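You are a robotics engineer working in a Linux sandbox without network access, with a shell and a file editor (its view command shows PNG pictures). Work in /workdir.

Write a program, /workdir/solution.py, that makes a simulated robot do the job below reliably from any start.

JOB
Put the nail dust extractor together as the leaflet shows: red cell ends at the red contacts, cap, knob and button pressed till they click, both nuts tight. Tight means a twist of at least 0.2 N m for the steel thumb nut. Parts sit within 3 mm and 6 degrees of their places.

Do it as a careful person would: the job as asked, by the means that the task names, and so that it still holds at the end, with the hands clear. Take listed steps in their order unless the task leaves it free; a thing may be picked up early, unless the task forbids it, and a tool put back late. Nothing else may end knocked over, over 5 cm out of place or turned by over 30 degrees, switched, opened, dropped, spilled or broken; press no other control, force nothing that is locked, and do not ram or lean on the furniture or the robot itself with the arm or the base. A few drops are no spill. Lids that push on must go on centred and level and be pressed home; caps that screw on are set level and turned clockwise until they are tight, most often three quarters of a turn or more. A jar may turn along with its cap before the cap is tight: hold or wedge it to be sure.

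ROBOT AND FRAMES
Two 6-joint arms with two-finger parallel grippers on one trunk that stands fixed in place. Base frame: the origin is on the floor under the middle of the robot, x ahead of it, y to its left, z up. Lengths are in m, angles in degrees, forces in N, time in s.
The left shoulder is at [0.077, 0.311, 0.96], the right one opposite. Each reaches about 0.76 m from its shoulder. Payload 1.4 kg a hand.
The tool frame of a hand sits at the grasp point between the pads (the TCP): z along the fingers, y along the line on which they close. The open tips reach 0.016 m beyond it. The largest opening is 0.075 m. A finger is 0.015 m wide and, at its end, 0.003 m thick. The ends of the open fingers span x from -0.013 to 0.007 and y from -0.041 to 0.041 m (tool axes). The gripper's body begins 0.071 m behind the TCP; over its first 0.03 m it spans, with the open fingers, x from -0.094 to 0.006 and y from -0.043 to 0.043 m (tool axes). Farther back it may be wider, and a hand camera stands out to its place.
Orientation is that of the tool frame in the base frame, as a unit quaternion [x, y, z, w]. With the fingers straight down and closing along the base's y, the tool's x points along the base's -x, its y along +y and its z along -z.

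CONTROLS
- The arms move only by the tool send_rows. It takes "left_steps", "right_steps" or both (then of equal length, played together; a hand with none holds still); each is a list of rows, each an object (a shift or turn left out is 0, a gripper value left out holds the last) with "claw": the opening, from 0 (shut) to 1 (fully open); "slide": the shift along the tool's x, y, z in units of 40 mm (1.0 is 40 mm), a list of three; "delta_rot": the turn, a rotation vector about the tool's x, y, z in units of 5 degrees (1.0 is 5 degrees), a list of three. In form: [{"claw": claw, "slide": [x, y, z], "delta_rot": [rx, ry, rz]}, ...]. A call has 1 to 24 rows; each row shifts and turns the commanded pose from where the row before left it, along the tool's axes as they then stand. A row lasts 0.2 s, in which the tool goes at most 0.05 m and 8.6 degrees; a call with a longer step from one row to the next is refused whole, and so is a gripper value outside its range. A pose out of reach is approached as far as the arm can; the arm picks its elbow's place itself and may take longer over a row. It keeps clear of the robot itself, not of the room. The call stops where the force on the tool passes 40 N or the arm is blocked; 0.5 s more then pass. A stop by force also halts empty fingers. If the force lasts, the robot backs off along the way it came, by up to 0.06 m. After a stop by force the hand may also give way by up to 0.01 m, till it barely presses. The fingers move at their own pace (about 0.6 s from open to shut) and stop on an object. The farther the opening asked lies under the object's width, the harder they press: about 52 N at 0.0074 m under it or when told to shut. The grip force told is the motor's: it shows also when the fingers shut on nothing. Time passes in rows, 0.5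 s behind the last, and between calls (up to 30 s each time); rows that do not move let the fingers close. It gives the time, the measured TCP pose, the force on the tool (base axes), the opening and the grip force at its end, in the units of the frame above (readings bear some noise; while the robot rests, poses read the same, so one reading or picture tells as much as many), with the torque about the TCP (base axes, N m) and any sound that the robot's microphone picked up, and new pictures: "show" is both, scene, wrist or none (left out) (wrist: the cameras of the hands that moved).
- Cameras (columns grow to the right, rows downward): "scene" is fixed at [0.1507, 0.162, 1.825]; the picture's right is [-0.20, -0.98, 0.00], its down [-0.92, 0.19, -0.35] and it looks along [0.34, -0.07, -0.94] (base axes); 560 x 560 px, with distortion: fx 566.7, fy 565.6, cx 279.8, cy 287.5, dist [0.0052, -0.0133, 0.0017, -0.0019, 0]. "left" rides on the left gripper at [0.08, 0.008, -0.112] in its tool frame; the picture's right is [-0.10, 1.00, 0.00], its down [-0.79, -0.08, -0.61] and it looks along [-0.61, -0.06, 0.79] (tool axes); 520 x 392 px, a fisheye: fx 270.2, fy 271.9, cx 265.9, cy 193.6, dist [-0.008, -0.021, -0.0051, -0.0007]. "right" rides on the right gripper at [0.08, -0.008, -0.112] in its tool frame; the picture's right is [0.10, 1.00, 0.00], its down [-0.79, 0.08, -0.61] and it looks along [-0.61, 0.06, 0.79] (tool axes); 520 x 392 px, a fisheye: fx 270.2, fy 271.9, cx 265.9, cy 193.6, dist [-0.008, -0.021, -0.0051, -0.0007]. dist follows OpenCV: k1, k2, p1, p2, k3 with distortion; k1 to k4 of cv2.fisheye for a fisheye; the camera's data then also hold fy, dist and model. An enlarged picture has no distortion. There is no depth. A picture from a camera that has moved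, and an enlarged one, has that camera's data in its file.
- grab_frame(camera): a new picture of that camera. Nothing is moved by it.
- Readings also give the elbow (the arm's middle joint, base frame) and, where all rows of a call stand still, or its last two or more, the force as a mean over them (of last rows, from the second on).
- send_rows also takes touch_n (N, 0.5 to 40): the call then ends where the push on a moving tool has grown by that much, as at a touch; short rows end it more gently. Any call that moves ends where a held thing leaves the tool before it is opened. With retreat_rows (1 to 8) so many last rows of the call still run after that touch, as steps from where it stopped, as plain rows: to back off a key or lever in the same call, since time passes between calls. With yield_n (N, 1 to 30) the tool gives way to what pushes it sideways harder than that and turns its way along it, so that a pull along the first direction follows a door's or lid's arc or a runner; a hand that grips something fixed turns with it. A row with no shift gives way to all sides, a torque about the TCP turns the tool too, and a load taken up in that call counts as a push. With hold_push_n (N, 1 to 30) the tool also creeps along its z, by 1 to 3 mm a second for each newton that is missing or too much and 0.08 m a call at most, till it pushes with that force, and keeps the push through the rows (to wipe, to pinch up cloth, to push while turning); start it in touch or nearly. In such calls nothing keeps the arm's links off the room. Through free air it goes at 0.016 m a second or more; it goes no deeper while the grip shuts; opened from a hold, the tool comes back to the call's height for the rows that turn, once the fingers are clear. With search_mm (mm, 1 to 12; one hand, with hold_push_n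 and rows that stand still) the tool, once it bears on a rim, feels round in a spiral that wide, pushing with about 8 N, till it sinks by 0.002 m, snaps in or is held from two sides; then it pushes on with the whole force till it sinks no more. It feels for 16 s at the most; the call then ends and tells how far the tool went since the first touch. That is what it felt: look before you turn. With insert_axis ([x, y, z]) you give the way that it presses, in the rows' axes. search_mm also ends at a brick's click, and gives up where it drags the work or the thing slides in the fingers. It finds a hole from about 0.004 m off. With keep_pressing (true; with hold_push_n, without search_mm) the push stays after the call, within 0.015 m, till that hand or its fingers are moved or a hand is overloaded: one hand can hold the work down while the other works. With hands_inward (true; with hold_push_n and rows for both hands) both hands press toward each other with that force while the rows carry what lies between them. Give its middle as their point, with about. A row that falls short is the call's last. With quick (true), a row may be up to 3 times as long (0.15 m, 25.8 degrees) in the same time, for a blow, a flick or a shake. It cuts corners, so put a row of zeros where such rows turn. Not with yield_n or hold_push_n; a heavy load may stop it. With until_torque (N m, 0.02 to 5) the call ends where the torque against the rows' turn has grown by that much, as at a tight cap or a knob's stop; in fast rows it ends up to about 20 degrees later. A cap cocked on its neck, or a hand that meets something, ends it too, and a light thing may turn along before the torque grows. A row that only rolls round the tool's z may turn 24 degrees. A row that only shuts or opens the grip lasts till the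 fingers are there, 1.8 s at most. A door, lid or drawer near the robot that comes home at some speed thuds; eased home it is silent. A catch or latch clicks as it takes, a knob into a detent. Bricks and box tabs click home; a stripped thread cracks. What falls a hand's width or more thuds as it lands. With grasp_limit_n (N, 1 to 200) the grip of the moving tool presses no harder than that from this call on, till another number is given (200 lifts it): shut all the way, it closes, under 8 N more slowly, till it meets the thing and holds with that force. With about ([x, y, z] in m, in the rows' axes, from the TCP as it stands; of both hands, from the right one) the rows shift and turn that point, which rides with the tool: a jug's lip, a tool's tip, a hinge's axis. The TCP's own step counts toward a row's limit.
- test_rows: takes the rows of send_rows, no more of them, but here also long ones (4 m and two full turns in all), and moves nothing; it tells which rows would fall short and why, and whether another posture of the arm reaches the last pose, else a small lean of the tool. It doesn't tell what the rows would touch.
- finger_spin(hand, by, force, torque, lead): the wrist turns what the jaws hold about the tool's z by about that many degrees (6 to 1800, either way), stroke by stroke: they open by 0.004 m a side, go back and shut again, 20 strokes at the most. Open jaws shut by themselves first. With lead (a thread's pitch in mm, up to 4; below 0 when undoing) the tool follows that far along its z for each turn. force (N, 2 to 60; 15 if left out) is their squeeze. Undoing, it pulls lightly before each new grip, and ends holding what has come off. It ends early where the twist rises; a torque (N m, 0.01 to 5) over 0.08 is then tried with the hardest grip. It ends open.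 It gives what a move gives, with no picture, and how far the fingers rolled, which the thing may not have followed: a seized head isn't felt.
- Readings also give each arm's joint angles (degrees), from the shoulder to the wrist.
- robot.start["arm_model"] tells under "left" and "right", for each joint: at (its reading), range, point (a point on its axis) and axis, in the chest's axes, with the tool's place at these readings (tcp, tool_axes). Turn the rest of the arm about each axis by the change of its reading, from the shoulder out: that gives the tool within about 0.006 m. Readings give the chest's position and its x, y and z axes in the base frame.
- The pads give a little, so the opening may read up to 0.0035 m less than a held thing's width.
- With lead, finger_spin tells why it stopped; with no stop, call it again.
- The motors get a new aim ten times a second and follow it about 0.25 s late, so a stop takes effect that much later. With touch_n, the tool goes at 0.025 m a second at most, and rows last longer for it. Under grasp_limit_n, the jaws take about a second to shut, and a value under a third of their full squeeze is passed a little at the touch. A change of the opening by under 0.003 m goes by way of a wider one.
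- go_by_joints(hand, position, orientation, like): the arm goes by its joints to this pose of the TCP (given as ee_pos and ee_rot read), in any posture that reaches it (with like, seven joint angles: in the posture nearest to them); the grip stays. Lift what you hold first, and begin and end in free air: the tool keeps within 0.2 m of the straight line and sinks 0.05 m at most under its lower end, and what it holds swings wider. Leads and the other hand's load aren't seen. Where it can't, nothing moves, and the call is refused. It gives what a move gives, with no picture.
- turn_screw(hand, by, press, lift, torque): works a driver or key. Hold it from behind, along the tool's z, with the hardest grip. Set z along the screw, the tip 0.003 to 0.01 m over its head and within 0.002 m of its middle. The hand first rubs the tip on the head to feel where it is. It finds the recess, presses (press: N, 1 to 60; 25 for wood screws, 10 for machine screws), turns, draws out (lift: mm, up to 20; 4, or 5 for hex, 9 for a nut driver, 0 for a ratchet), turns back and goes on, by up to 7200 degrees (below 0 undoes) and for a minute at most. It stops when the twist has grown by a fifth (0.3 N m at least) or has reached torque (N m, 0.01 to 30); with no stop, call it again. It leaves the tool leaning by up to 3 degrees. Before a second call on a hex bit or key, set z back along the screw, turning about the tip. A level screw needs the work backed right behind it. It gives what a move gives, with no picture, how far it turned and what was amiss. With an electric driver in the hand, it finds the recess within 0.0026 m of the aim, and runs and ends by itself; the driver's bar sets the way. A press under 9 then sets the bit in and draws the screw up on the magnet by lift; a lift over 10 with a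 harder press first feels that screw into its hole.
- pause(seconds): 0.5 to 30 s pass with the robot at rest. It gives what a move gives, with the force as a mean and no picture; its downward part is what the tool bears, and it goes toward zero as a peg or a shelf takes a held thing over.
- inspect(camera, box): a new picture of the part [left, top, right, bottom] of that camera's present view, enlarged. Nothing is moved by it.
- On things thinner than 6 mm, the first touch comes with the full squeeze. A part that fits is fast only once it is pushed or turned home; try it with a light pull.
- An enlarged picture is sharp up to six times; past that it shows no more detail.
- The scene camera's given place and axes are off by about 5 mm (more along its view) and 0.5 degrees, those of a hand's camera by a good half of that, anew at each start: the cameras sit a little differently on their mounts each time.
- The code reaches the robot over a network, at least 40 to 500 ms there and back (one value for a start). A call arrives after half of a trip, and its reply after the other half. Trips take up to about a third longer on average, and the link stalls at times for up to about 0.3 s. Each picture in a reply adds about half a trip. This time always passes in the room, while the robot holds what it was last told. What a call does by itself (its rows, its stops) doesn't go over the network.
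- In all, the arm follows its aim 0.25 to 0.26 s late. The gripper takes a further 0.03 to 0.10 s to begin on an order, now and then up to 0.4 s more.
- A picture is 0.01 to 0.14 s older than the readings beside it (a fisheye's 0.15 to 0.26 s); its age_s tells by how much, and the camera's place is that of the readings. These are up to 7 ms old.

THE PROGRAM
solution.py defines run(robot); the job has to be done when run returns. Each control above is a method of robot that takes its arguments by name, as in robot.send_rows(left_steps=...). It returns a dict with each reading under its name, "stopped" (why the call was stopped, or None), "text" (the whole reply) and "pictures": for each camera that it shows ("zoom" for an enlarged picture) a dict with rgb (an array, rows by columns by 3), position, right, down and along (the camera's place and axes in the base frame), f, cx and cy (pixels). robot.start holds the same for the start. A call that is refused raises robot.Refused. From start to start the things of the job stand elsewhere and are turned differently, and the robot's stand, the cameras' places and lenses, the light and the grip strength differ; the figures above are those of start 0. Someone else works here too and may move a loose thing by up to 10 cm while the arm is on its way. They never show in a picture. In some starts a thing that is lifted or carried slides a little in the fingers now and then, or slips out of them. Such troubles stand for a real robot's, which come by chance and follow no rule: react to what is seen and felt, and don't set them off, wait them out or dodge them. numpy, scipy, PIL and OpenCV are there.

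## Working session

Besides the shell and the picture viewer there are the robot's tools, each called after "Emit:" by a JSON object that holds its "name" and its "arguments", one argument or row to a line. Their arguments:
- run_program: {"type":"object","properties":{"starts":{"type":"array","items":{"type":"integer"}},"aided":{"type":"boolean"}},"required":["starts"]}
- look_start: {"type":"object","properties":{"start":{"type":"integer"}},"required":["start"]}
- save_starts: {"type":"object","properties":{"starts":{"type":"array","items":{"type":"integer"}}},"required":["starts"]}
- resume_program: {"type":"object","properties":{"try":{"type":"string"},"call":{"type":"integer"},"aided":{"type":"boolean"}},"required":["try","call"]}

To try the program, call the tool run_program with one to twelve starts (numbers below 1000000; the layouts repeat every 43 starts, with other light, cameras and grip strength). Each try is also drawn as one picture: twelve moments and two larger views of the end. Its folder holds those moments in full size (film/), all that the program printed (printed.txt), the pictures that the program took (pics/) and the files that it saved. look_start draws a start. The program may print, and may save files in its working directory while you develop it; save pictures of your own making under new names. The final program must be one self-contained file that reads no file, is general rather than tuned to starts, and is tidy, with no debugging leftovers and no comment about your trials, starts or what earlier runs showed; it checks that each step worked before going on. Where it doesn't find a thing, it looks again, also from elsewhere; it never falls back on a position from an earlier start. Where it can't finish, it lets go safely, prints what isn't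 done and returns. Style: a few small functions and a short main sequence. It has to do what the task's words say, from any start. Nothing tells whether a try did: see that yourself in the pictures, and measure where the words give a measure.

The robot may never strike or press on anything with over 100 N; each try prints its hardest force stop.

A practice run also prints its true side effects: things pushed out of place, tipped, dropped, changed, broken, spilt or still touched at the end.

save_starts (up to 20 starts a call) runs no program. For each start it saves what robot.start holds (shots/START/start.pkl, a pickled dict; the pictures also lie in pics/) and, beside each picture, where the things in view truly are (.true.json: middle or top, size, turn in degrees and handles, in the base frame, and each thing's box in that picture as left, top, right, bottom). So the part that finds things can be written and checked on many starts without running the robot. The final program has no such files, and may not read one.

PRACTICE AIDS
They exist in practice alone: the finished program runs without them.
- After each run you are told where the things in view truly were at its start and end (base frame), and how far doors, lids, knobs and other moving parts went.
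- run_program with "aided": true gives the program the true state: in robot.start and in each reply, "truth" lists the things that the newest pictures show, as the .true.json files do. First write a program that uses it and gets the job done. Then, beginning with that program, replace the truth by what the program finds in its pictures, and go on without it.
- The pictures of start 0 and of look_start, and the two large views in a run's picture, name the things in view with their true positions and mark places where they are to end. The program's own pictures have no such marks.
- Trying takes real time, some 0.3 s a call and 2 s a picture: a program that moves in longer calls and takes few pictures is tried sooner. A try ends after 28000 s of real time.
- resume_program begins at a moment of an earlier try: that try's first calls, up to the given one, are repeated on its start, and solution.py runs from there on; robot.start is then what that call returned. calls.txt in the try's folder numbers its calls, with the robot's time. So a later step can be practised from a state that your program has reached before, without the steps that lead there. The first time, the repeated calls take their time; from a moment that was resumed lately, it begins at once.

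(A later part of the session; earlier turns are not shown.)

```bash
cd /workdir; cat src/i_nut.py src/z_main.py src/cb_find.py; sed -n 8,20p src/f_plan.py
```

```text
# ---------------------------------------------------------------- the nuts

Run = namedtuple("Run", "cost start opening span")


class Strokes(Holds):
    """The holds on a nut from which the hand can turn it clockwise."""

    def runs(self, way):
        """The options for a way to hold it, with the degrees through which the hand can turn from there; the best first."""
        options, hold, runs = list(self.options(way)), hold_pose(self.kind, *way[1:]), []
        limit = min([cost for cost, _, _ in options], default=0) + 2.5
        turns = {round(yaw_of(inv(self.pose) @ option[1] @ inv(hold)) / DEG / 15) % ROUND: option
                 for option in options if option[0] < limit}
        for turn, (cost, T, opening) in turns.items():
            span = 15 * next(k for k in range(ROUND) if k == 12 or (turn - k - 1) % ROUND not in turns)
            runs += [Run(cost + 120 / span, T, opening, span)] if span else []
        return sorted(runs, key=lambda run: run.cost)

    def best(self, way):
        if way not in self.known:
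            self.known[way] = (self.runs(way) + [(np.inf, None, None)])[0][:3]
        return self.known[way]

    def longest(self):
        """The arm and the run that serve best for many strokes."""
        runs = [(run.span - 20 * run.cost - abs(way[2]) / 3, way[0], run)
                for way in sorted(self.ways, key=self.floor)[:20] for run in self.runs(way)]
        if not runs:
            raise Trouble("a nut is out of reach")
        return max(runs, key=lambda run: run[0])[1:]


def arc(arm, start, centre, angle, pace=7):
    """Joint angles that turn the tool clockwise about an upright axis, by pace degrees a row, while it can follow."""
    poses = [frame(centre) @ spot(yaw=-yaw) @ frame(-centre) @ start for yaw in between(0, angle, int(abs(angle) / pace) + 1)]
    return [q for q, _ in takewhile(lambda joints: joints[1] > 2 * DEG, map(arm.joints, poses))]


def twist(arm, point, angle, torque, pace=7):
    """Turns the nut at a point of the tool, pushing it lightly down; True if it resists with that torque."""
    path = arc(arm, arm.pose, apply(arm.pose, point), angle, pace)
    aims = [aim + arm.give(q, 3.5, point) for aim, q in zip(arm.lead(path), path)]
    before, moment = arm.pose @ frame(point), arm.reading[arm.side + "_moment"]  # dbg
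    with suppress(Trouble):
        arm.play(aims + aims[-1:], until_torque=torque)
    resists = "torque" in (arm.halted or "")
    note("  twist", angle, len(path), resists, offset(arm.pose @ frame(point), before) * U, "M", moment, arm.reading[arm.side + "_moment"], "F", arm.reading[arm.side + "_contact_force"], arm.opening)  # dbg
    arm.rest()
    return resists


def stroke(bench, arm, step, hold, span, firm):
    """Swings the open hand back, takes the nut afresh and turns it; True if it resists."""
    seat = bench.housing @ step.seat
    back = (yaw_of(seat @ hold @ inv(arm.pose)) / DEG + 60) % 360 - 60
    arm.follow(arc(arm, seat @ hold, seat[:3, 3], back)[::-1] + [arm.leaning(seat @ hold)] * 2)
    sight_housing(bench, arm, wide_view(bench, arm))
    note("stroke", firm, "hand", offset(arm.pose, bench.housing @ step.seat @ hold) * U)  # dbg
    if norm((bench.housing @ step.seat @ hold - arm.pose)[:3, 3]) > 5 * MM:
        settle(arm, bench.housing @ step.seat @ hold, inv(hold)[:3, 3])
    arm.set_grip(0, grasp_limit_n=40 if firm else 20)
    if abs(arm.opening - 24.5) > 3:
        raise Trouble("the fingers have missed the nut")
    point = (inv(arm.pose) @ bench.housing @ step.seat)[:3, 3] * [1, 0, 1]
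    return twist(arm, point, 20, 0.28, 1.2) if firm else twist(arm, point, span, 0.15)


def tighten(bench, step):
    """Turns a nut in light strokes till it resists; True once it also withstands a slow, firm one."""
    note("===== tighten")  # dbg
    strokes = Strokes(bench, Part(NUT, step.seat), bench.housing @ step.seat, seated=True)
    arm, run = strokes.longest()
    note("plan strokes", arm.side, run.cost, run.span, "tilt", 180 - tilt_of(run.start) / DEG)  # dbg
    hold, firm, misses = inv(strokes.pose) @ raised(run.start, -1.5 * MM), False, 0
    bench.make_room(arm)
    arm.set_grip(48)
    for count in range(3200 // run.span + 10):
        try:
            if misses or not count:
                arm.travel(raised(bench.housing @ step.seat, 0.04) @ hold)
                arm.go(raised(study_housing(bench, arm) @ step.seat, 0.01) @ hold, 0.008)
            resists, misses = stroke(bench, arm, step, hold, run.span, firm), 0
        except Trouble as trouble:
            note("TROUBLE", trouble)  # dbg
            resists, misses = False, misses + 1
        arm.set_grip(48, grasp_limit_n=200)
        if resists or misses:
            arm.withdraw(0.05 if firm or misses else 0.015)
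        if resists and firm or misses == 3:
            return resists
        firm = resists
        if count + 1 >= CFG.get("strokes", 999): arm.withdraw(0.05); return True  # dbg
    arm.withdraw(0.05)
    return False
# ---------------------------------------------------------------- the job

def next_move(bench, step):
    """The handiest move that takes a part to the step's seat, or to where it can be taken there from."""
    parts, seat = [part for part in bench.loose if part.kind is step.kind], bench.housing @ step.seat
    parts = [part for part in parts if part.overlaps(*bench.assembly)] or parts
    if not parts:
        return Plan(np.inf)
    goal = (Strokes if step.kind is NUT else Holds)(bench, parts[0], raised(seat, step.drop * MM), seated=True)
    sources = [Holds(bench, part, part.pose) for part in parts]
    plan = cheapest(plan_move(source, goal) for source in sources)
    if step.drop and norm(parts[0].place - seat[:3, 3]) < 0.02:
        plan = cheapest([plan, plan_nudge(bench, parts[0], nearest_turn(step.kind, seat, parts[0].pose))])
        if plan.cost < np.inf:
            return plan
    if plan.cost > 6:
        plan = cheapest([plan] + [plan_rest(source, goal) for source in sources])
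    if plan.cost < np.inf and plan.part.askew:
        return plan
    if plan.cost > 12 and goal.least < np.inf:
        sources = [source for part in parts for source in skew_holds(bench, part)]
        plan = cheapest([plan] + [plan_move(source, goal) for source in sources])
        if plan.cost > 12:
            plan = cheapest([plan] + [plan_rest(source, goal) for source in sources])
    if plan.cost > 16 and goal.least < np.inf:
        plan = cheapest([plan] + [plan_shove(bench, part) for part in parts])
    return plan if plan.cost < 25 else cheapest([plan, plan_shift(bench, step, parts)])


def carry_out(bench, plan, step):
    note("plan", step.kind.name, plan.arm.side, plan.action, "cost", plan.cost, "tilt", 180 - tilt_of(plan.hold) / DEG, plan.width, plan.opening, plan.release, (plan.arm.joints(plan.pick)[0] / DEG).round(), (plan.arm.joints(plan.put)[0] / DEG).round())  # dbg
    bench.make_room(plan.arm)
    if plan.part.kind not in KINDS:
        return shift_housing(bench, plan)
    if plan.action == "nudge":
        nudge(bench, plan)
    elif not close_in(bench, plan):
        return bench.mishaps.append((plan.pick, min(0.5 * len(bench.mishaps), 3)))
    elif plan.action == "shove":
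        shove(plan)
    elif plan.action == "rest":
        pick_up(bench, plan)
        put_down(bench, plan, plan.put @ inv(plan.hold), plan.release)
    else:
        pick_up(bench, plan)
        insert(bench, plan, step)
        let_go(bench, plan, plan.release)
    if plan.action in ("seat", "nudge"):
        bench.mishaps.append((plan.put, 3))
        check_seat(bench, plan.arm, plan.part, step)


def recover(bench, plan):
    """After a mishap the part goes back to where it lay, if it is still in the hand."""
    arm = plan.arm
    bench.mishaps.append((min(plan.pick, plan.put, key=lambda T: norm((T - arm.pose)[:3, 3])), 3))
    for _ in range(3):
        with suppress(Trouble):
            arm.send([{}] * 2)
            if arm.load and arm.opening > plan.width / 2:
                arm.withdraw(0.03)
                return put_down(bench, plan, plan.part.pose, plan.opening)
            if arm.load and norm((plan.pick - arm.pose)[:2, 3]) < 0.03:
                bench.loose.append(plan.part)
            arm.load = None
            arm.set_grip(max(plan.opening, arm.opening))
            return arm.withdraw(0.05)
    raise Trouble(f"the {arm.side} arm is stuck")


def fit_step(bench, step):
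    """Finds, moves and checks a part till it sits in the step's seat."""
    note("=====", step.kind.name); checkpoint(bench, step)  # dbg
    bench.mishaps, surveys = [], bench.surveys
    for _ in range(20):
        plan = next_move(bench, step)
        if plan.cost == np.inf and bench.surveys > surveys + 2:
            raise Trouble(f"no {step.kind.name} is found within reach")
        try:
            take_stock(bench) if plan.cost == np.inf else carry_out(bench, plan, step)
        except Trouble as trouble:
            note("TROUBLE", trouble)  # dbg
            if plan.arm is None:
                raise
            recover(bench, plan)
        if step in bench.placed and (step.kind is not NUT or tighten(bench, step)):
            return
        if step in bench.placed:
            bench.loose.append(Part(NUT, raised(bench.housing @ step.seat, THREAD)))
            bench.set_placed({other: T for other, T in bench.placed.items() if other is not step})
    raise Trouble(f"the {step.kind.name} could not be fitted")


def stand_clear(bench):
    """Sets down what a hand still holds, and parks both hands open."""
    for arm in bench.arms.values():
        with suppress(Trouble):
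            if arm.load:
                lower(arm, MAT_TOP)
        with suppress(Trouble):
            if arm.load:
                arm.load = None
                arm.set_grip(arm.opening + 12)
            arm.travel(park_pose(arm))
            arm.set_grip(WIDEST)


def run(robot):
    LOG["robot"] = robot  # dbg
    bench, steps = Bench(robot), list(STEPS)
    old = resumed(robot); bench = old or bench; steps = [step for step in steps if wanted(step) and step not in bench.placed]  # dbg
    if old: globals()['set_up'] = lambda b: None  # dbg
    try:
        set_up(bench)
        while steps:
            fit_step(bench, steps[0])
            steps.pop(0)
        print("The extractor is put together.")
    except Trouble as trouble:
        note("GIVEN UP", trouble)  # dbg
        print(f"Stopped, as {trouble}. Not done: {', '.join(step.kind.name for step in steps)}.")
    except SystemExit: return  # dbg
    except Exception: import traceback; note(traceback.format_exc()[-1500:]); print("EXC"); return  # dbg
    stand_clear(bench)
    note("DONE", bench.arms["right"].reading["time_s"])  # dbg
# ---------------------------------------------------------------- finding parts

LIKELY = 0.42  # the score from which a part counts as found


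@dataclass(eq=False)
class Part:
    kind: Kind
    pose: np.ndarray
    score: float = 0.0

    @property
    def place(self):
        return self.pose[:3, 3]

    @property
    def askew(self):
        """Whether a round part leans or lies on its side."""
        return bool(self.kind.symmetry == ROUND and tilt_of(self.pose) > 15 * DEG)

    def overlaps(self, shape, T):
        """Whether its middle lies within the outline of another thing."""
        x, y, _ = apply(inv(T), self.place)
        return cv2.pointPolygonTest(shape.hull, (x / MM, y / MM), True) > -5


def paint_penalty(kind, T, view):
    """Grows with how far the colours in the picture differ from the part's."""
    points, colours = apply(T, np.array([p for p, _ in kind.paint]) * MM), np.array([c for _, c in kind.paint])
    shown = view.covers(points) & ~view.blocked(points)
    tint = colours[:, :3] - colours[:, :3].mean(1, keepdims=True)
    error = view.tones(points) - view.white - colours[:, :3]
    light, paler = error.mean(1, keepdims=True), np.sum(error * unit(tint), 1, keepdims=True)
    deviations = np.c_[light / colours[:, 3:], paler / (0.06 + 0.25 * norm(tint, axis=1, keepdims=True)),
                       (error - light - paler * unit(tint)) / 0.07]
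    return 0.12 * max(np.minimum(norm(deviations, axis=1), 5)[shown].mean() - 1.4, 0) if shown.any() else 0.1


def guesses(kind, view, centre, reach):
    """Rough (score, pose, view) triples for a part of this kind within reach of a place on the table."""
    size, (points, ways), found = kind.shape.radius, kind.plan, []
    chart = Chart(view, frame(centre + [0, 0, kind.face * MM]), reach + size, max(reach / 170, size / 25, 0.7 * MM))
    steps = 1 if kind.symmetry == ROUND else int(2 * np.pi * size / chart.cell / kind.symmetry / 3) + 1
    for yaw in np.arange(steps) * 2 * np.pi / kind.symmetry / steps:
        R = rot(z=yaw)
        for score, shift in chart.matches(apply(chart.plane, points @ R.T), ways @ R.T, 10 // steps + 2):
            found.append((score - paint_penalty(kind, frame(centre + shift, R), view), frame(centre + shift, R), view))
    return found


def levelled(T):
    """A part that seems to lie about level does, unless it is up on the frame."""
    return T if tilt_of(T) > 4 * DEG or T[2, 3] > 0.8 else frame(T[:3, 3], rot(z=yaw_of(T)))


def nearest_turn(kind, T, like):
    """Of the poses in which a part looks the same as at T, the one most like another."""
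    R = inv(T) @ like
    if kind is CELL:
        return T @ spot(z=7) @ frame(R=rot(x=np.arctan2(-R[1, 2], R[2, 2]))) @ spot(z=-7)
    if kind.symmetry == ROUND:
        return T @ frame(R=rot(z=yaw_of(R)))
    return min(T @ kind.turns, key=lambda P: norm(offset(P, like)[3:]))


def border_shown(kind, T, view):
    """How well the picture bears out the part's bright border, from 0 to 1."""
    bright, dark = apply(T, np.reshape(kind.border, (-1, 2, 3)) * MM).transpose(1, 0, 2)
    shown = view.covers(bright) & ~view.blocked(bright) & ~view.blocked(dark)
    return np.clip((view.tones(bright) - view.tones(dark)).mean(1) / 0.2, 0, 1)[shown].mean() if shown.any() else 1


def fit_part(kind, T, view, cov, band, slide):
    """Fits a part whose edges lie within a band of some mm of where they are expected, or that has slid by some."""
    pixels = view.f / norm(T[:3, 3] - view.eye) * MM
    widths = np.maximum(np.array([1, 0.5, 0.22, 0]) * band * pixels, 1.45)
    fits = [fit(kind.shape, T @ spot(x), [view], cov, widths) for x in kind.slides if abs(x) <= slide]
    for seen in fits:
        seen.pose = nearest_turn(kind, seen.pose, T)
        seen.support *= 0.6 + 0.4 * border_shown(kind, seen.pose, view) if kind.border else 1
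    return max(fits, key=lambda f: f.support)


def share_shown(kind, T, view):
    points = apply(T, kind.shape.points[::len(kind.shape.points) // 60 + 1])
    return np.mean(view.covers(points) & ~view.blocked(points))


def on_its_side(shape, T):
    """The poses in which a round part may lie where it seems to stand at T."""
    middle = spot(z=shape.height / MM / 2)
    place = np.r_[(T @ middle)[:2, 3], apply(T, shape.points)[:, 2].min() + shape.radius]
    return [frame(place, rot(z=yaw * DEG) @ rot(y=np.pi / 2)) @ inv(middle) for yaw in range(0, 360, 40)]


def examine(bench, kind, T, view):
    """Fits a part from a rough pose, and scores it by its edges, its colours and how much of it shows."""
    def scored(start):
        seen = fit_part(kind, start, view, spread([5, 5, 2.5], [5, 5, 6]), 3, 40)
        doubt = paint_penalty(kind, seen.pose, view) + 0.6 * max(0.7 - share_shown(kind, seen.pose, view), 0)
        return Part(kind, seen.pose, seen.support - doubt - 0.06 * (kind.symmetry == ROUND and tilt_of(seen.pose) > 55 * DEG))

    parts = [scored(start) for start in [T, *bench.tipped(kind.shape, T)]]
    if kind.symmetry == ROUND and 0.15 < max(part.score for part in parts) < 0.58:
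        parts += [scored(start) for start in on_its_side(kind.shape, T)]
    return max(parts, key=lambda part: part.score)


def best_parts(bench, kind, found, taken, count, tries=4):
    """The likeliest parts among rough guesses, apart from each other and from the (shape, pose) pairs taken."""
    tried, parts, chosen = [], [], []
    for _, T, view in sorted(found, key=lambda guess: -guess[0]):
        fresh = all(other is not view or norm(T[:3, 3] - place) > 0.5 * kind.shape.radius for place, other in tried)
        if len(tried) < tries and fresh and not any(Part(kind, T).overlaps(*thing) for thing in taken):
            tried.append((T[:3, 3], view))
            parts.append(examine(bench, kind, T, view))
    for part in sorted(parts, key=lambda p: -p.score):
        if len(chosen) < count and part.score > LIKELY and not any(part.overlaps(kind.shape, p.pose) for p in chosen):
            chosen.append(part)
    return chosen
    """The tool's pose in the part's frame, with the pads' share that bears on the part centred on it."""
    (yaw, shift, _), (low, high) = grip, np.array(kind.band) * MM
    T = hand_pose((0, 0, 0), 0, tilt)
    pad = apply(T, PAD)
    bearing = pad[pad[:, 2] < pad[:, 2].min() + high - low]
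    ahead = shift * MM - bearing[:, 0].mean()
    if abs(tilt) > 50:  # from the side, the tips reach only just past the part's axis
        ahead = np.sign(T[0, 2]) * (7 * MM - (pad[:, 0] * np.sign(T[0, 2])).max())
        bearing = pad[np.abs(pad[:, 0] + ahead) < 5 * MM]
    return spot(yaw=yaw) @ frame((ahead, 0, low - bearing[:, 2].min())) @ T


def strain(arm, poses):
```

```bash
cd /workdir; cat src/c_models.py src/b_vision.py
```

```text
# ---------------------------------------------------------------- the things of the job

MAT_TOP, MAT_THICKNESS = 0.746, 6 * MM
STUDS = [(45, 74.1), (45, -74.1)]


def stud_solids(stud, low):
    return [drum(2.85, low, 102.7, stud, n=16), drum(2.85, 102.7, 104.2, stud, 1.9, 16)]


def housing_solids():
    """The origin is under its middle; x points to the fan box, y to the side marked ON."""
    solids = [box(45, 84, 0, 24.5, (-70, 0)), box(69.7, 83.7, 0, 5.9, (45, 0)), box(24, 43.9, 24.5, 30, (-78.1, 0)),
              *rim(70.05, 84.05, 66.35, 80.35, 0, 57.8, (44.95, 0)), *rim(23.45, 23.45, 20, 20, 5.9, 12.4, (45, 0))]
    for s in (1, -1):
        stud = (45, 74.1 * s)
        solids += [drum(7.1, 5.9, 57.8, stud, n=16), *stud_solids(stud, 57.8), drum(2.65, 24.5, 35, (-78.1, 69.2 * s), n=16)]
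        solids += [box(6, 2.6, 30, 40.8, (x, 28.4 * s)) for x in (-89.6, -66.6)]
        solids += [box(half, 3.5, 30, 37.7, (x, 16.5 * s)) for x, half in ((-99, 1.7), (-78.1, 3.85), (-57.2, 1.7))]
        solids += [box(2, 2, 14.2, 44.2, (x + 10 * k, 82.2 * s)) for x in (-8, 68) for k in range(4)]
    return solids


def fan_solids():
    blade = np.array([[[x, c - w, z - d], [x, c + w, z + d], [x, c + w, z + d - t], [x, c - w, z - d - t]]
                      for x, w, z, d, t, c in ((10, 5.6, 6.7, 4.4, 0.6, 0.9), (49.3, 13.8, 6.3, 3.75, 0.4, 0))]) * MM
    return [drum(13.05, 0, 18), hole(2.85, 18)] + [blade @ rot(z=k * 2 * np.pi / 7).T for k in range(7)]


def cell_solids():
    """It lies along x, red end forward."""
    return [s[..., [2, 0, 1]] + [0, 0, 7 * MM] for s in (drum(7, -24.5, 11.3), drum(7, 11.3, 23.6))]


def knob_solids(r, height):
    return [drum(r, 0, height - 2.1), drum(r, height - 2.1, height, top=r - 2.1), hole(2.8, -0.02)]


def rest_solids():
    a = np.arange(16) // 4 * np.pi / 2 + np.arange(16) % 4 * np.pi / 6
    corners = np.repeat([[22, 42], [-22, 42], [-22, -42], [22, -42]], 4, axis=0)
    rings = [np.c_[corners + r * np.c_[np.cos(a), np.sin(a)], [z] * 16] * MM
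             for r, z in ((5.9, 29.7), (5.9, 36), (5.1, 39), (3, 41.2), (0.6, 42))]
    return [box(28, 48, 0, 29.7)] + [np.array(pair) for pair in zip(rings, rings[1:])]


def frame_solids():
    return [*rim(70, 84, 61.4, 63.5, 0.7, 11.9), box(61, 6.3, 0.7, 18.8), *(hole(3.7, 11.9, (0, y)) for y in (74, -74)),
            *(box(3, 63.5, 0.7, 2.7, (17.8 * k, 0)) for k in range(-3, 4))]


def grille_solids():
    return [*rim(70, 84, 62.4, 63.6, 0, 12.5), box(69, 83, 0, 12.3), box(2.8, 17.4, 12.3, 25),
            *(hole(3.7, 12.5, (0, y)) for y in (74, -74))]


@lru_cache(64)
def gripper_shape(opening):
    """The hand in its tool frame, at an opening in whole mm."""
    solids = [box(50, 43, -110, -64, (-44, 0)), drum(32, -250, -110, (-44, 0), n=8)]
    for s in (1, -1):
        rings = [np.array([[x, y, z], [6, y, z], [6, y + t, z], [x, y + t, z]]) * [1, s, 1] * MM for y in [opening / 2]
                 for x, t, z in ((-8, 3, 16), (-26, 8.4, -11.5), (-58, 21, -45), (-94, 21, -64))]
        solids += [np.array(pair) for pair in zip(rings, rings[1:])]
    sh = Shape(solids, 5 * MM); sh.tag = ('gripper', opening); return sh  # dbg
    return Shape(solids, 5 * MM)


HOUSING = Shape(housing_solids())
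CAMERA = Shape([box(14, 22, -128, -98, (82, 0)), box(40, 14, -126, -104, (40, 0))], 10 * MM)
FINGER = np.array([[-30.7, 0, -20], [-8.7, 0, 13], [6, 0, 16], [6, 2.9, 16], [6, 8.3, -11.5], [6, 13.4, -25]])
OPEN_FINGERS = Wire([(FINGER + [0, 37.5, 0]) * [1, s, 1] * MM for s in (1, -1)])
HOUSING.tag, OPEN_FINGERS.tag = 'housing', 'fingers'  # dbg
MAT_HALF = np.array([148.5, 385]) * MM
MAT = Shape([box(*MAT_HALF / MM, -6, 0)], 6 * MM)
LEAFLET = np.array([[[x, 245, z], [420, 245, z], [420, -245, z], [x, -245, z]] for x, z in ((185, 0), (365, 280))]) * MM
WALL = box(400, 20, 0, 400, (0, -660))  # both from the mat's middle
DECK = Shape([box(150, 440, 775, 858, (16, 0))], 40 * MM)  # of the robot, in the base frame
MAT.tag, DECK.tag = 'mat', 'deck'  # dbg


@dataclass(eq=False)
class Kind:
    """A sort of part. Its origin is under its middle; lengths are in mm."""
    name: str
    shape: Shape
    symmetry: int = 1  # in how many ways it may be turned
    face: float = 0  # the height of its plainest outline
    paint: list = ()  # points on its top, each with its colour
    grips: list = ()  # the hand's yaw, its shift ahead, and the width between the fingers
    band: tuple = ()  # between which heights the fingers hold it
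    weight: float = 0  # in N
    slides: tuple = (0,)  # shifts along its length at which it looks much the same
    border: list = ()  # points on a bright border, each with a darker one beside it

    @cached_property
    def turns(self):
        return np.array([spot(yaw=360 * k / self.symmetry) for k in range(self.symmetry)])

    @cached_property
    def plan(self):
        """Its plainest outline from straight above, as points and the ways that the edges run."""
        eye, shape = np.array([0, 0, 5.0]), self.shape
        i = shape.outline(eye)
        i = i[~shape.hides(eye, shape.points[i]) & (np.abs(shape.points[i, 2] / MM - self.face) < 7.1)]
        i = i[norm(shape.ways[i, :2], axis=1) > 0.5]
        return shape.points[i] * [1, 1, 0], unit(shape.ways[i] * [1, 1, 0])


def ring_of(r, z, colour):
    return [((r * np.cos(a), r * np.sin(a), z), colour) for a in np.arange(6) * np.pi / 3]


def ends_of(z, colour):
    return [((x, y, z), colour) for x in (-50, 25, 50) for y in (-74, 74)]


# A colour is the logarithm of its share of white in each channel, and how much its brightness varies.
BLACK, DARK, GREY = (-1.35, -1.35, -1.35, 0.25), (-0.85, -0.83, -0.8, 0.45), (-0.55, -0.51, -0.45, 0.22)
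WHITE, STEEL, PLEATS = (0, 0, 0.03, 0.3), (-0.5, -0.49, -0.49, 1.0), (-0.6, -0.57, -0.54, 0.35)
RED, BLUE, YELLOW = (-0.05, -1.2, -1.25, 0.3), (-1.15, -0.6, -0.03, 0.3), (0.13, 0, -1.35, 0.3)
PINK, COPPER = (0.05, -0.28, -0.11, 0.25), (0, -0.24, -0.33, 0.3)
ROUND = 24

MOTOR = Kind("motor", Shape([box(19, 19, 0, 16.8), drum(12, 16.8, 18.7), drum(2.45, 18.7, 44.1, n=16)]), 4, 16.8,
             ring_of(8, 18.7, DARK) + ring_of(16, 16.8, WHITE), [(0, 0, 38)], (8, 16.8), 1.0)
FAN = Kind("fan", Shape(fan_solids()), 7, 7, ring_of(8, 18, DARK), [(yaw, 0, 26) for yaw in (0, 17, 34)], (11.3, 18))
CAP = Kind("cap", Shape(knob_solids(8, 12), MM), ROUND, 10, ring_of(3, 12, YELLOW), [(0, 0, 16)], (1.5, 10))
CELL = Kind("cell", Shape(cell_solids(), MM), 1, 7, [((x, 0, 13), BLUE if x < 0 else RED) for x in (-18, -15, -12, 16, 18, 20)],
            [(0, 0, 14), (180, 0, 14), *product((90, -90), (0, 5, -5), [49])], (2, 10), 0.3)
KNOB = Kind("knob", Shape(knob_solids(11.8, 17), MM), ROUND, 15, ring_of(6, 17, GREY) + ring_of(1, 17, GREY),
            [(0, 0, 23.6)], (3, 15))
BUTTON = Kind("button", Shape(knob_solids(8.5, 14), MM), ROUND, 12, ring_of(3, 14, RED), [(0, 0, 17)], (2, 12))
REST = Kind("wrist rest", Shape(rest_solids()), 2, 36, ring_of(18, 42, PINK), [(90, shift, 56) for shift in (0, -20, 20)],
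            (17, 36), 0.5)
FRAME = Kind("frame", Shape(frame_solids()), 2, 11.9, ends_of(11.9, GREY), [(0, shift, 13) for shift in (0, -20)], (6, 19),
             1.3, (0, 6.5, -6.5, 17.8, -17.8))
FILTER = Kind("filter", Shape([*rim(59.1, 27, 56.7, 24.8, 0, 15.3), box(58, 26, 0, 11)]), 2, 15.4, ring_of(18, 12, PLEATS),
              [(0, shift, 54) for shift in (-20, 20, -35, -47)], (8.5, 15.4), 0.4, (0, 4, -4, 8, -8, 12, -12, 22, -22, 33, -33),
              [((57.9 * s, y, 15.3), (55 * s, y, 14)) for s in (1, -1) for y in range(-18, 19, 9)]
              + [((x, 25.9 * s, 15.3), (x, 23 * s, 14)) for s in (1, -1) for x in (-54, -50, 50, 54)])
GRILLE = Kind("grille", Shape(grille_solids()), 2, 12.5, ends_of(12.5, COPPER), [(90, 0, 5.6), (0, 0, 34.8)], (14, 25),
              1.2, (0, 5.4, -5.4, 10.8, -10.8, 21.6, -21.6))
WASHER = Kind("washer", Shape([drum(9.38, 0, 8), hole(3.4, 8)], MM), ROUND, 8, ring_of(6.5, 8, BLACK), [(0, 0, 19)], (0.7, 8))
NUT = Kind("nut", Shape([drum(7, 0, 4), drum(12.62, 4, 13), hole(3.3, 13)], MM), ROUND, 13, ring_of(8, 13, STEEL),
           [(0, 0, 25.5)], (2.5, 13), 0.4)
KINDS = [FRAME, GRILLE, FILTER, REST, FAN, MOTOR, CELL, CAP, BUTTON, WASHER, KNOB, NUT]
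for k in KINDS: k.shape.tag = k.name  # dbg


@dataclass(eq=False)
class Step:
    """A part's place in the housing."""
    kind: Kind
    seat: np.ndarray
    entry: float  # how many mm above its seat it meets what guides it
    clicks: bool = False
    drop: float = 0  # how many mm above its seat the fingers have to leave it
    guide: Shape = None  # what guides it, where that has play in the housing


def set_at(shape, T):
    return [apply(T, solid) for solid in shape.solids]


STEPS = [Step(MOTOR, spot(45, 0, 6), 6.5),
         Step(FAN, spot(45, 0, 26), 25.5, guide=Shape(set_at(MOTOR.shape, spot(45, 0, 6)))),
         Step(CAP, spot(45, 0, 44), 7.5, True, guide=Shape([drum(13.05, 38, 44, (45, 0)), drum(2.45, 44, 50.1, (45, 0), n=16)], MM)),
         Step(CELL, spot(-89.6, 0, 31, 90), 8), Step(CELL, spot(-66.6, 0, 31, -90), 8),
         Step(KNOB, spot(-78.1, -69.2, 26.2), 9, True), Step(BUTTON, spot(-78.1, 69.2, 26.2), 9, True),
         Step(REST, spot(-78.1, 0, 25), 5), Step(FRAME, spot(45, 0, 58), 46),
         *(Step(FILTER, spot(45, y, 61.3), 8.7, drop=9.5, guide=Shape(set_at(FRAME.shape, spot(45, 0, 58)))) for y in (35, -35)),
         Step(GRILLE, spot(45, 0, 70), 34),
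         *(Step(WASHER, spot(*stud, 82.5), 21.5, guide=Shape(stud_solids(stud, 83), MM)) for stud in STUDS),
         *(Step(NUT, spot(*stud, 90.5), 13, guide=Shape(stud_solids(stud, 91), MM)) for stud in STUDS)]
for i, st in enumerate(STEPS): st.guide and setattr(st.guide, 'tag', ('guide', i))  # dbg
# ---------------------------------------------------------------- shapes

def box(x, y, z0, z1, at=(0, 0), top=None):
    """A block with half sides x, y (top: those of its upper face)."""
    signs = np.array([[1, 1], [-1, 1], [-1, -1], [1, -1]])
    return np.array([np.c_[signs * half + at, [z] * 4] for half, z in (((x, y), z0), (top or (x, y), z1))]) * MM


def drum(r, z0, z1, at=(0, 0), top=None, n=24):
    """A cylinder or a cone."""
    a = np.arange(n) * 2 * np.pi / n
    ring = np.c_[np.cos(a), np.sin(a)] * 2 / (1 + np.cos(np.pi / n))
    return np.array([np.c_[ring * s + at, [z] * n] for s, z in ((r, z0), (top or r, z1))]) * MM


def rim(x, y, inner_x, inner_y, z0, z1, at=(0, 0)):
    """Four walls round a rectangular opening."""
    return [wall for s in (1, -1) for wall in (
        box(x, (y - inner_y) / 2, z0, z1, (at[0], at[1] + s * (y + inner_y) / 2)),
        box((x - inner_x) / 2, y, z0, z1, (at[0] + s * (x + inner_x) / 2, at[1])))]


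def hole(r, z, at=(0, 0)):
    """The outline of a hole in a top face."""
    return drum(r, z, z + 0.02, at, n=16)


class Shape:
    """Convex solids, each between two rings of corners, with points sampled along their edges."""

    def __init__(self, solids, spacing=2 * MM):
        self.solids, self.first, ends, faces, planes = solids, [], [], [], []
        for low, high in solids:
            middle, nxt = (low + high).mean(0) / 2, np.roll(np.arange(len(low)), -1)
            anchors = np.vstack([low, low[0], high[0]])
            caps = [np.cross(ring[1] - ring[0], ring[2] - ring[1]) for ring in (low, high)]
            normals = unit(np.vstack([np.cross(high[nxt] - low, high - low[nxt]), *caps]) / MM ** 2)
            normals *= np.sign(np.sum(normals * (anchors - middle), 1))[:, None]
            sides, flat = normals[:-2], np.ones_like(low)
            self.first.append(sum(map(len, planes)))
            planes.append(np.c_[normals, np.sum(normals * anchors, 1)])
            ends += [np.stack(e, 1) for e in ((low, low[nxt]), (high, high[nxt]), (low[nxt], high[nxt]))]
            faces += [np.stack(f, 1) for f in ((sides, flat * normals[-2]), (sides, flat * normals[-1]), (sides, sides[nxt]))]
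        self.planes, ends, faces = np.vstack(planes).astype(np.float32), np.vstack(ends), np.vstack(faces)
        run = ends[:, 1] - ends[:, 0]
        length = norm(run, axis=1)
        count = np.where(length > 0.3 * MM, np.maximum(1, np.round(length / spacing)), 0).astype(int)
        edge = np.repeat(np.arange(len(run)), count)
        share = np.concatenate([(np.arange(n) + 0.5) / n for n in count if n])
        self.points, self.ways, self.faces = ends[edge, 0] + run[edge] * share[:, None], unit(run[edge]), faces[edge]
        self.sharp = np.sum(self.faces[:, 0] * self.faces[:, 1], 1) < 0.8
        self.hull = cv2.convexHull((self.points[:, :2] / MM).astype(np.float32))
        self.radius, self.height = norm(self.points[:, :2], axis=1).max(), self.points[:, 2].max()
        self.bounds = ends.min((0, 1)), ends.max((0, 1))

    def heights(self, points):
        return points.astype(np.float32) @ self.planes[:, :3].T - self.planes[:, 3]

    def gap(self, points, most=0.016):
        """About how near the points come to the shape, up to a limit; below 0 where one is inside."""
        points = points[np.all((points > self.bounds[0] - most) & (points < self.bounds[1] + most), axis=1)]
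        return np.maximum.reduceat(self.heights(points), self.first, axis=1).min(initial=most)

    def hides(self, eye, points, grow=-0.1 * MM):
        """Which of the points lie behind a solid, seen from the eye."""
        rate = (eye - points).astype(np.float32) @ self.planes[:, :3].T + 1e-12
        t = (grow - self.heights(points)) / rate
        enter = np.maximum.reduceat(np.where(rate < 0, t, 0), self.first, axis=1)
        leave = np.minimum.reduceat(np.where(rate > 0, t, 1), self.first, axis=1)
        return np.any(np.maximum(enter, 0) < np.minimum(leave, 1), axis=1)

    def outline(self, eye):
        """Indices of the edge points that face the eye."""
        front = np.einsum("nkj,nj->nk", self.faces, unit(eye - self.points)) > 0
        return np.flatnonzero((front[:, 0] != front[:, 1]) | (front.all(1) & self.sharp))


class Wire:
    """Lines that are in sight from wherever they are seen."""

    def __init__(self, lines):
        pieces = [pair for line in lines for pair in zip(line, line[1:])]
        self.points = np.vstack([np.linspace(a, b, 14)[1:-1] for a, b in pieces])
        self.ways = np.repeat([unit(b - a) for a, b in pieces], 12, axis=0)

    def hides(self, eye, points):
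        return np.zeros(len(points), bool)

    def outline(self, eye):
        return np.arange(len(self.points))


# ---------------------------------------------------------------- pictures

def camera_pose(picture):
    u, _, v = np.linalg.svd(np.array([picture["right"], picture["down"], picture["along"]]).T)
    return frame(picture["position"], u @ v)


def sample(image, uv):
    return cv2.remap(image, uv.astype(np.float32), None, cv2.INTER_LINEAR, borderMode=cv2.BORDER_REPLICATE)


class View:
    """A picture without distortion, its camera's pose, and the (shape, pose) pairs in its way."""

    def __init__(self, picture, pose, blockers=(), white=5.25):
        self.rgb, self.f, self.centre = picture["rgb"], picture["f"], np.array([picture["cx"], picture["cy"]])
        self.pose, self.eye, self.blockers, self.white = pose, pose[:3, 3], list(blockers), white

    @cached_property
    def smooth(self):
        return cv2.GaussianBlur(self.rgb.astype(np.float32) + 25, (0, 0), 1.0)

    def tones(self, points):
        return np.log(sample(self.smooth, self.project(points)[None])[0])

    def project(self, points):
        c = apply(inv(self.pose), points)
        return c[..., :2] / np.maximum(c[..., 2:], 1e-3) * self.f + self.centre

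    def covers(self, points):
        uv = self.project(points)
        return np.all((uv > 3) & (uv < np.array(self.rgb.shape[1::-1]) - 4), -1)

    def blocked(self, points):
        hidden = np.zeros(len(points), bool)
        for shape, T in self.blockers:
            hidden |= shape.hides(apply(inv(T), self.eye), apply(inv(T), points), 0.7 * MM)
        return hidden

    def edges(self, shape, T, most=1400):
        """The shape's visible edge points, and the ways that the edges run there."""
        eye = apply(inv(T), self.eye)
        i = shape.outline(eye)
        i = i[self.covers(apply(T, shape.points[i]))]
        i = i[::len(i) // most + 1]
        i = i[~shape.hides(eye, shape.points[i])]
        i = i[~self.blocked(apply(T, shape.points[i]))]
        return apply(T, shape.points[i]), shape.ways[i] @ T[:3, :3].T

    def peaks(self, uv, normal, span):
        """Offsets and strengths of the picture's edges along each normal."""
        s = np.arange(-span - 2, span + 3, dtype=np.float32)
        line, along = uv[:, None] + s[:, None] * normal[:, None], normal[:, None, ::-1] * [2, -2]
        a, b, c = (sample(self.smooth, line + k * along) for k in (-1, 0, 1))
        mean = (a + b + c) / 3
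        slope, light = (mean[:, 2:] - mean[:, :-2]) / 2, mean[:, 2:-2]
        left, mid, right, across = (norm(d / light, axis=2) for d in (slope[:, :-2], slope[:, 1:-1], slope[:, 2:], (a - c)[:, 2:-2] / 4))
        clean = np.maximum(mid - 1.5 * across - 0.006, 0) * ((mid > left) & (mid >= right))
        shift = np.clip(0.5 * (right - left) / (2 * mid - left - right + 1e-9), -0.5, 0.5)
        return s[2:-2] + shift, clean / (clean + 0.03)

    def compare(self, shape, T, span):
        """For each visible edge point: its pixels per shift and turn, and the edges found near it."""
        points, ways = self.edges(shape, T)
        if len(points) < 12:
            return None
        uv, c = self.project(points), apply(inv(self.pose), points)
        normal = unit(self.project(points + MM * ways) - uv)[:, ::-1] * [1, -1]
        rate = np.c_[normal, -np.sum(normal * c[:, :2], 1) / c[:, 2]] * (self.f / c[:, 2:]) @ self.pose[:3, :3].T
        return np.c_[rate, np.cross(points - T[:3, 3], rate)], *self.peaks(uv, normal, span)


@dataclass
class Fit:
    pose: np.ndarray
    support: float  # the share of the outline that the picture bears out
    cov: np.ndarray


def fit(shape, start, views, cov, widths=(8, 4, 2, 1.2), prior=None):
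    """Refines a pose till the shape's edges lie on the pictures', in ever narrower bands of pixels."""
    T, prior, firm = start, start if prior is None else prior, inv(cov)
    for width in widths:
        found = [c for c in (view.compare(shape, T, int(2.5 * width + 3)) for view in views) if c]
        if not found:
            return Fit(start, 0.0, cov)
        J, places, strengths = map(np.concatenate, zip(*found))
        step = np.zeros(6)
        for _ in range(6):
            votes = strengths * np.exp(-0.5 * ((places - (J @ step)[:, None]) / width) ** 2)
            total = votes.sum(1) + 1e-9
            trust = total / (total + 0.25)
            weight = trust / (width ** 2 * max(2, len(J) / 120))
            info = (J.T * weight) @ J + firm
            step = np.linalg.solve(info, J.T @ (weight * (votes * places).sum(1) / total) - firm @ offset(T, prior))
        T = moved(T, step)
    return Fit(T, trust.mean(), inv(info))


class Chart:
    """A picture laid out on a plane, as edge vectors of twice their normal's angle."""

    def __init__(self, view, plane, radius, cell):
        self.view, self.plane, self.cell, self.half = view, plane, cell, int(radius / cell)
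        s = np.arange(-self.half, self.half + 1) * cell
        points = apply(plane, np.stack([*np.meshgrid(s, s), np.zeros((len(s), len(s)))], -1))
        blur = max(0.5, 0.5 * cell * view.f / norm(plane[:3, 3] - view.eye))
        tone = np.log(sample(cv2.GaussianBlur(view.rgb.astype(np.float32), (0, 0), blur), view.project(points)) + 25)
        gx, gy = (cv2.Sobel(tone, -1, *k, scale=1 / 8) for k in ((1, 0), (0, 1)))
        edges = np.dstack([np.sum(gx * gx - gy * gy, 2), np.sum(2 * gx * gy, 2)])
        edges *= view.covers(points)[..., None] / (norm(edges, axis=2, keepdims=True) + 0.05 ** 2)
        self.edges = cv2.GaussianBlur(edges, (0, 0), 0.8)

    def flatten(self, points):
        eye, points = apply(inv(self.plane), self.view.eye), apply(inv(self.plane), points)
        return (eye + (points - eye) * eye[2] / (eye[2] - points[:, 2:]))[:, :2] / self.cell

    def matches(self, points, ways, most=1):
        """The best (score, shift) pairs for an outline that may slide over the plane."""
        flat = self.flatten(points)
        x, y = unit(self.flatten(points + MM * ways) - flat).T
        half = int(np.abs(flat).max(initial=0)) + 1
        if len(points) < 12 or half >= self.half:
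            return []
        stencil = np.zeros((2 * half + 1, 2 * half + 1, 2), np.float32)
        np.add.at(stencil, tuple(np.round(flat).astype(int).T[::-1] + half), np.c_[y * y - x * x, -2 * x * y] / len(flat))
        scores = cv2.matchTemplate(self.edges, stencil, cv2.TM_CCORR)
        v, u = np.nonzero(scores == cv2.dilate(scores, np.ones((9, 9))))
        return [(scores[v[i], u[i]], self.plane[:3, :2] @ (np.array([u[i], v[i]]) + half - self.half) * self.cell)
                for i in np.argsort(-scores[v, u])[:most]]


def search(shape, poses, chart, most=1):
    """The (score, pose) pairs of the poses slid to where they match the chart best, the best first."""
    found = [(score, frame(shift) @ T) for T in poses for score, shift in chart.matches(*chart.view.edges(shape, T), most)]
    return sorted(found, key=lambda pair: -pair[0])


def facing(view, centre):
    """The plane through a place that lies across the line of sight."""
    axis = unit(view.eye - centre)
    across = unit(np.cross(view.pose[:3, 1], axis))
    return frame(centre, np.array([across, np.cross(axis, across), axis]).T)


def refit(shape, guess, view, centre, size, reach, cov, rolls=(0,)):
    """Fits a pose after finding where within reach, across the line of sight, the shape shows."""
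    plane = facing(view, centre)
    poses = [plane @ spot(yaw=roll) @ inv(plane) @ guess for roll in rolls]
    found = search(shape, poses, Chart(view, plane, size + reach, size / 70))
    fits = [fit(shape, T, [view], cov, prior=guess) for _, T in found[:2]]
    return max(fits, key=lambda f: f.support, default=Fit(guess, 0.0, cov))
```

```bash
cd /workdir; cat build.py; cat cfg.py; cat dev/t5.py dev/t6.py dev/t9.py | head -90; grep -h "drive\|plan .*shove\|STOP" runs/025_start41/log.txt runs/025_start74/log.txt runs/025_start42/log.txt | cut -c1-150 | head -80
```

```text
import glob,sys,re
final=sys.argv[1:]==['final']
text='\n\n\n'.join(open(f).read().strip('\n') for f in sorted(glob.glob('/workdir/src/*.py')) if not(final and 'dbg' in f))+'\n'
if final: text=re.sub(r'\n{4,}','\n\n\n',''.join(l for l in text.splitlines(True) if not l.rstrip().endswith('# dbg')))
open('/workdir/solution.py','w').write(text); compile(text,'s','exec'); print(text.count('\n'),'lines')
{"minutes": 66, "strokes": 3}
from d import *
import solution as S, re
from types import SimpleNamespace as NS
def ck(run,n):
    S.LOG['robot']=None
    class Uk2(S.Uk):
        def persistent_load(self,p): return None if p[0]=='robot' else super().persistent_load(p)
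    return Uk2(open(f'/workdir/runs/{run}/ck/{n}.pkl','rb')).load()
if __name__=='__main__':
    d=ck('021_start0',601); b=d['bench']; step=d['step']
    tr={t['n']:t for t in traces('021_start0')}
    plan=next_move(b,step); arm=plan.arm; arm.q=tr[620]['q']; held=inv(plan.hold)
    print(plan.cost,plan.way[1:], (arm.pose@held)[:3,3]*1e3, b.housing[:3,3]*1e3)
    seat=plan.put@held
    for q in arm.route(raised(seat,.059)@plan.hold,.92):
        T=arm.pose_at(q)@held; P=apply(T,GRILLE.shape.points)
        print((q/DEG).round(),(T[:3,3]*1e3).round(),'tilt %.0f low %.0f gap %.0f'%(tilt_of(T)/DEG,P[:,2].min()*1e3,b.shape.gap(apply(inv(b.housing),P))*1e3),'stud gap %.0f'%(1e3*GRILLE.shape.gap(apply(inv(T)@b.housing,b.shape.points))))
from t5 import *
def show(b,step,n=5):
    for k in range(n):
        t0=time.time(); pl=next_move(b,step)
        if pl.cost==np.inf: print('  FAIL %.0fs'%(time.time()-t0)); return
        P=pl.put@inv(pl.hold)
        print('  ',pl.part.kind.name,pl.action,'%.1f'%pl.cost,pl.arm.side,'way',pl.way and pl.way[2],'pick tilt %.0f yaw %.0f gap %.0f'%(180-tilt_of(pl.pick)/DEG,yaw_of(pl.pick@frame(R=DOWN))/DEG,1e3*body_gap(forward(pl.arm.side,pl.arm.joints(pl.pick)[0]),pl.opening)),'open',pl.opening,'put tilt %.0f'%(180-tilt_of(pl.put)/DEG),(P[:3,3]*1e3).round(),'part tilt %.0f'%(tilt_of(P)/DEG),'%.0fs'%(time.time()-t0),flush=True)
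        if pl.action=='seat': return
        if pl.part.kind not in KINDS: b.calibration.housing=pl.end
        pl.part.pose=pl.end if pl.action=='shove' else P if tilt_of(P)>50*DEG else frame((*P[:2,3],b.level(P[None,:3,3])[0]))
def fresh(run,n):
    d=ck(run,n); b=d['bench']; b.set_placed(b.placed); b.surroundings=[Shape(s.solids,40*MM) for s in b.surroundings]; b.mishaps=[]; return b,d['step']
def last(run,kind): return [k for k in views(run,'*relocate_'+kind) if k['items']][-1]['items'][0][1]
if __name__=='__main__':
  if sys.argv[1]=='a':
    b,step=fresh('024_start21',321); p=[p for p in b.loose if p.kind is BUTTON][0]; p.pose=last('024_start21','button'); print(21,p.place); show(b,step)
    for r in ('24','25','29'):
        n=max(int(f.split('/')[-1][:-4]) for f in glob.glob(f'/workdir/runs/024_start{r}/ck/*.pkl')); b,step=fresh('024_start'+r,n)
        b.loose=[p for p in b.loose if p.kind is not WASHER or p.askew]; print(r,[(p.place,tilt_of(p.pose)/DEG) for p in b.loose if p.kind is WASHER]); show(b,step)
  else:
    b,step=fresh('024_start22',629)
    for k in views('024_start22','*relocate_*')[::2]:
        m=b.mat; c=k['prior'][:3,3].copy(); c[2]=.744
        if k['prior'][2,3]<.76: t0=time.time(); b.adjust_mat(k['view'],c); print(k['name'],((b.mat-m)[:2,3]*1e3).round(),'%.2f'%(time.time()-t0),end='; '); b.mat=m
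    b,step=fresh('024_start31',768); p=[p for p in b.loose if p.kind is WASHER][0]; print('\n',31,p.place); p.pose=levelled(last('024_start31','washer')); print(p.place); show(b,step)
from q1 import *
def state(s,upto):
    b=fake(s); b.home=b.housing
    placed={st:st.seat for st in STEPS[:upto]}
    for st in placed:
        c=[p for p in b.loose if p.kind is st.kind]
        if c: b.loose.remove(c[0])
    b.set_placed(placed); return b
for s in map(int,sys.argv[1:]):
    rows={}
    for upto in (0,7,8,12):
        b=state(s,upto)
        if s==31: b.loose.append(Part(NUT,spot(200,-30,740)))
        if s==42: b.loose.append(Part(WASHER,spot(603,-88,746)))
        for p in b.loose:
            if p.kind in (WASHER,NUT): rows.setdefault((p.kind.name,tuple((p.place[:2]*1e3).round())),[]).append(Holds(b,p,p.pose).least)
    print(s,[(k[0],[int(x) for x in k[1]],[round(float(x),1) for x in v]) for k,v in rows.items() if v[-1]>5],flush=True)
842|362 plan washer right shove cost 19.74 tilt 10.00 0 0 0 [ 22.  29. 114.  27.   0. -21.] [ 28.  32. 109.  29.  -1. -27.]
849|362   drive 3 12 [-0.02  0.01 -0.09 -0.25  0.17  0.  ] [ -1.17 -32.71   0.37]
850|362   drive 6 12 [ 0.59  0.26 -0.21 -1.41  1.31 -0.72] [ -1.32 -32.06   1.26]
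851|362   drive 9 12 [ 1.51  0.48  0.05 -4.2   4.38 -1.88] [ -1.83 -32.75   2.13]
852|362   drive 12 12 [ 3.03  1.23 -0.41 -7.23  7.97 -3.66] [ -3.38 -31.18   2.68]
853|362   drive 12 12 [  4.37   1.76  -0.48 -10.67  11.48  -5.27] [ -3.71 -29.38   2.77]
854|362   drive 12 12 [ 2.56  1.63 -0.48 -9.71  9.24 -3.07] [-8.16 23.28  0.64]
855|362   drive 12 12 [ 1.22  1.31 -0.5  -8.7   6.1  -1.  ] [-8.2  22.53 -0.29]
856|362   drive 12 12 [ 0.14  0.73 -0.51 -7.19  3.08  0.47] [-5.34 20.67 -2.3 ]
857|362   drive 12 12 [-0.53  0.1  -0.44 -4.65  0.94  1.08] [ 3.24 17.25 -2.86]
858|362   drive 12 12 [-0.63 -0.54 -0.07 -2.04  0.28  1.3 ] [11.07  9.6  -2.38]
700|192 plan washer right shove cost 18.13 tilt 0.00 0 0 0 [60. 44. 90. 46.  2. -2.] [55. 49. 82. 50.  2.  3.]
709|193   drive 3 12 [-0.04  0.02  0.3  -0.63 -0.88 -0.09] [-34.56  -0.07   2.22]
710|193   drive 6 12 [-0.56  0.24  0.07 -1.47 -2.44  0.46] [-32.56   0.15   2.03]
711|193   drive 9 12 [-1.39  0.39 -0.24 -3.14 -5.22  1.05] [-30.87   0.05   2.06]
712|193   drive 12 12 [-2.51  0.32 -0.45 -5.82 -9.11  1.79] [-28.96  -0.14   1.96]
713|193   drive 12 12 [ -3.54   0.1   -0.44  -8.58 -12.     2.55] [-27.57  -0.06   1.73]
714|193   drive 12 12 [ -4.2   -0.13  -0.24 -11.07 -12.     3.  ] [-22.21  -0.14   1.81]
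715|193   drive 12 12 [ -3.65  -0.39   0.49 -11.94 -12.     2.97] [-1.11  0.93  1.59]
844|243 plan nut right shove cost 14.95 tilt 10.00 0 0 0 [ 21.  33. 109.  29.   3. -24.] [ 27.  37. 103.  31.   2. -29.]
854|243   drive 3 12 [ 0.11  0.31 -0.12 -0.4   0.54  0.01] [ -2.69 -34.48   1.68]
855|243   drive 6 12 [ 0.74  0.68  0.01 -2.48  2.14 -0.03] [ -4.04 -34.08   2.85]
856|243   drive 9 12 [ 1.87  1.31 -0.11 -5.4   4.82 -0.27] [ -4.26 -33.41   3.59]
857|243   drive 12 12 [ 3.37  2.01 -0.18 -9.64  8.7  -0.39] [ -5.05 -32.43   4.42]
858|243   drive 12 12 [  4.75   2.66  -0.19 -12.    12.    -0.41] [ -4.99 -30.4    4.23]
859|243   drive 12 12 [  6.01   3.3   -0.21 -12.    12.    -0.42] [ -5.48 -28.86   4.13]
860|243 right STOP stopped in row 3 (right hand): the force on the tool passed its limit at 40 N (the readings are from after the stop); the commanded
923|358 plan nut right shove cost 22.29 tilt 10.00 0 0 0 [56. 58. 64. 49.  2.  2.] [54. 49. 80. 42.  2.  4.]
945|359   drive 3 12 [-0.06 -0.02  0.03  0.41 -0.22  0.14] [ 1.99 33.77 -0.01]
946|360   drive 6 12 [-0.18 -0.02 -0.01  2.4  -1.54  0.23] [ 2.35 32.4   0.05]
947|360   drive 9 12 [-0.74 -0.3   0.52  5.02 -2.88  0.52] [ 2.2  30.03  0.48]
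948|360   drive 12 12 [-0.72  0.69  0.66  6.78 -4.37  0.64] [ 4.23 14.29  9.66]
949|360   drive 12 12 [-0.7   1.62  0.81  8.45 -5.8   0.71] [ 4.17 13.78  9.32]
950|360   drive 12 12 [-0.68  2.54  0.95 10.03 -7.07  0.77] [ 4.27 12.97  9.12]
951|360   drive 12 12 [-0.75  3.39  1.09 11.61 -7.96  0.82] [ 4.5  12.32  8.37]
952|360   drive 12 12 [-0.83  4.21  1.24 12.   -8.62  0.81] [ 5.11 11.79  8.26]
953|360 right STOP stopped in row 3 (right hand): the arm was blocked (hand on something outside); the commanded pose is now the measured one
1107|619 plan nut right shove cost 24.05 tilt 10.00 0 0 0 [ 18.  54.  71.  46.   3. -21.] [ 23.  57.  65.  48.   2. -25.]
767|154 plan washer right shove cost 12.44 tilt 10.00 0 0 0 [ 15.  60.  59.  50.  -1. -46.] [ 20.  64.  51.  53.  -1. -50.]
780|154   drive 3 12 [-0.04  0.    0.21 -0.34  0.21 -0.12] [ -0.22 -31.77   2.2 ]
781|154   drive 6 12 [ 0.52 -0.1   0.84 -1.48  1.2  -0.26] [  1.27 -30.81   2.25]
782|154   drive 9 12 [ 1.6   0.24  0.87 -2.83  2.98 -0.9 ] [  0.92 -29.94   2.6 ]
783|154   drive 12 12 [ 3.12  0.72  0.89 -4.99  5.67 -1.92] [  0.48 -28.77   3.13]
784|154   drive 12 12 [ 1.89  0.58  1.25 -2.42  5.8  -0.47] [ 9.18 18.9   1.87]
785|154   drive 12 12 [0.83 0.41 1.58 0.06 5.48 0.86] [ 8.65 18.27  1.67]
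786|154   drive 12 12 [0.   0.17 1.91 0.71 4.12 1.86] [-1.02 15.5   0.77]
787|154   drive 12 12 [-0.62 -0.1   1.65  0.21  2.43  1.88] [-10.13  10.17  -3.19]
788|154   drive 12 12 [-0.99 -0.35  1.37 -0.39  0.89  1.88] [-9.33  6.98 -3.26]
789|154   drive 12 12 [-1.03 -0.63  1.15 -1.    0.4   1.73] [-6.24 -0.01 -4.06]
```

```bash
cd /workdir; python - <<'E'
import glob,re,numpy as np
rows=[]
for f in glob.glob('runs/02[2-5]_start*/log.txt'):
    for l in open(f):
        m=re.match(r'(\d+)\|\d+ housing (\w+) ([\d.]+) \[([^\]]*)\] sd \[([^\]]*)\]',l)
        if m:
            o=np.array(m[4].split(),float); sd=np.array(m[5].split(),float)
            rows.append((f.split('/')[1],int(m[1]),float(m[3]),np.linalg.norm(o[:3]),np.linalg.norm(sd[:3])))
print(len(rows))
for r in rows:
    if r[3]>18 and r[2]<0.56: print(r[0],r[1],r[2],round(r[3]),round(r[4]))
print('low:',[(r[0][4:],r[1],r[2],round(r[3])) for r in rows if r[2]<0.45 and r[3]<=18])
E
```

```text
1182
024_start32 15 0.14 89 48
024_start32 17 0.18 33 49
024_start32 19 0.15 35 48
024_start32 22 0.21 70 47
024_start32 24 0.17 81 49
024_start32 26 0.23 158 47
025_start33 836 0.44 50 57
low: [('start27', 615, 0.41, 0), ('start25', 681, 0.44, 1), ('start33', 836, 0.36, 5)]
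```

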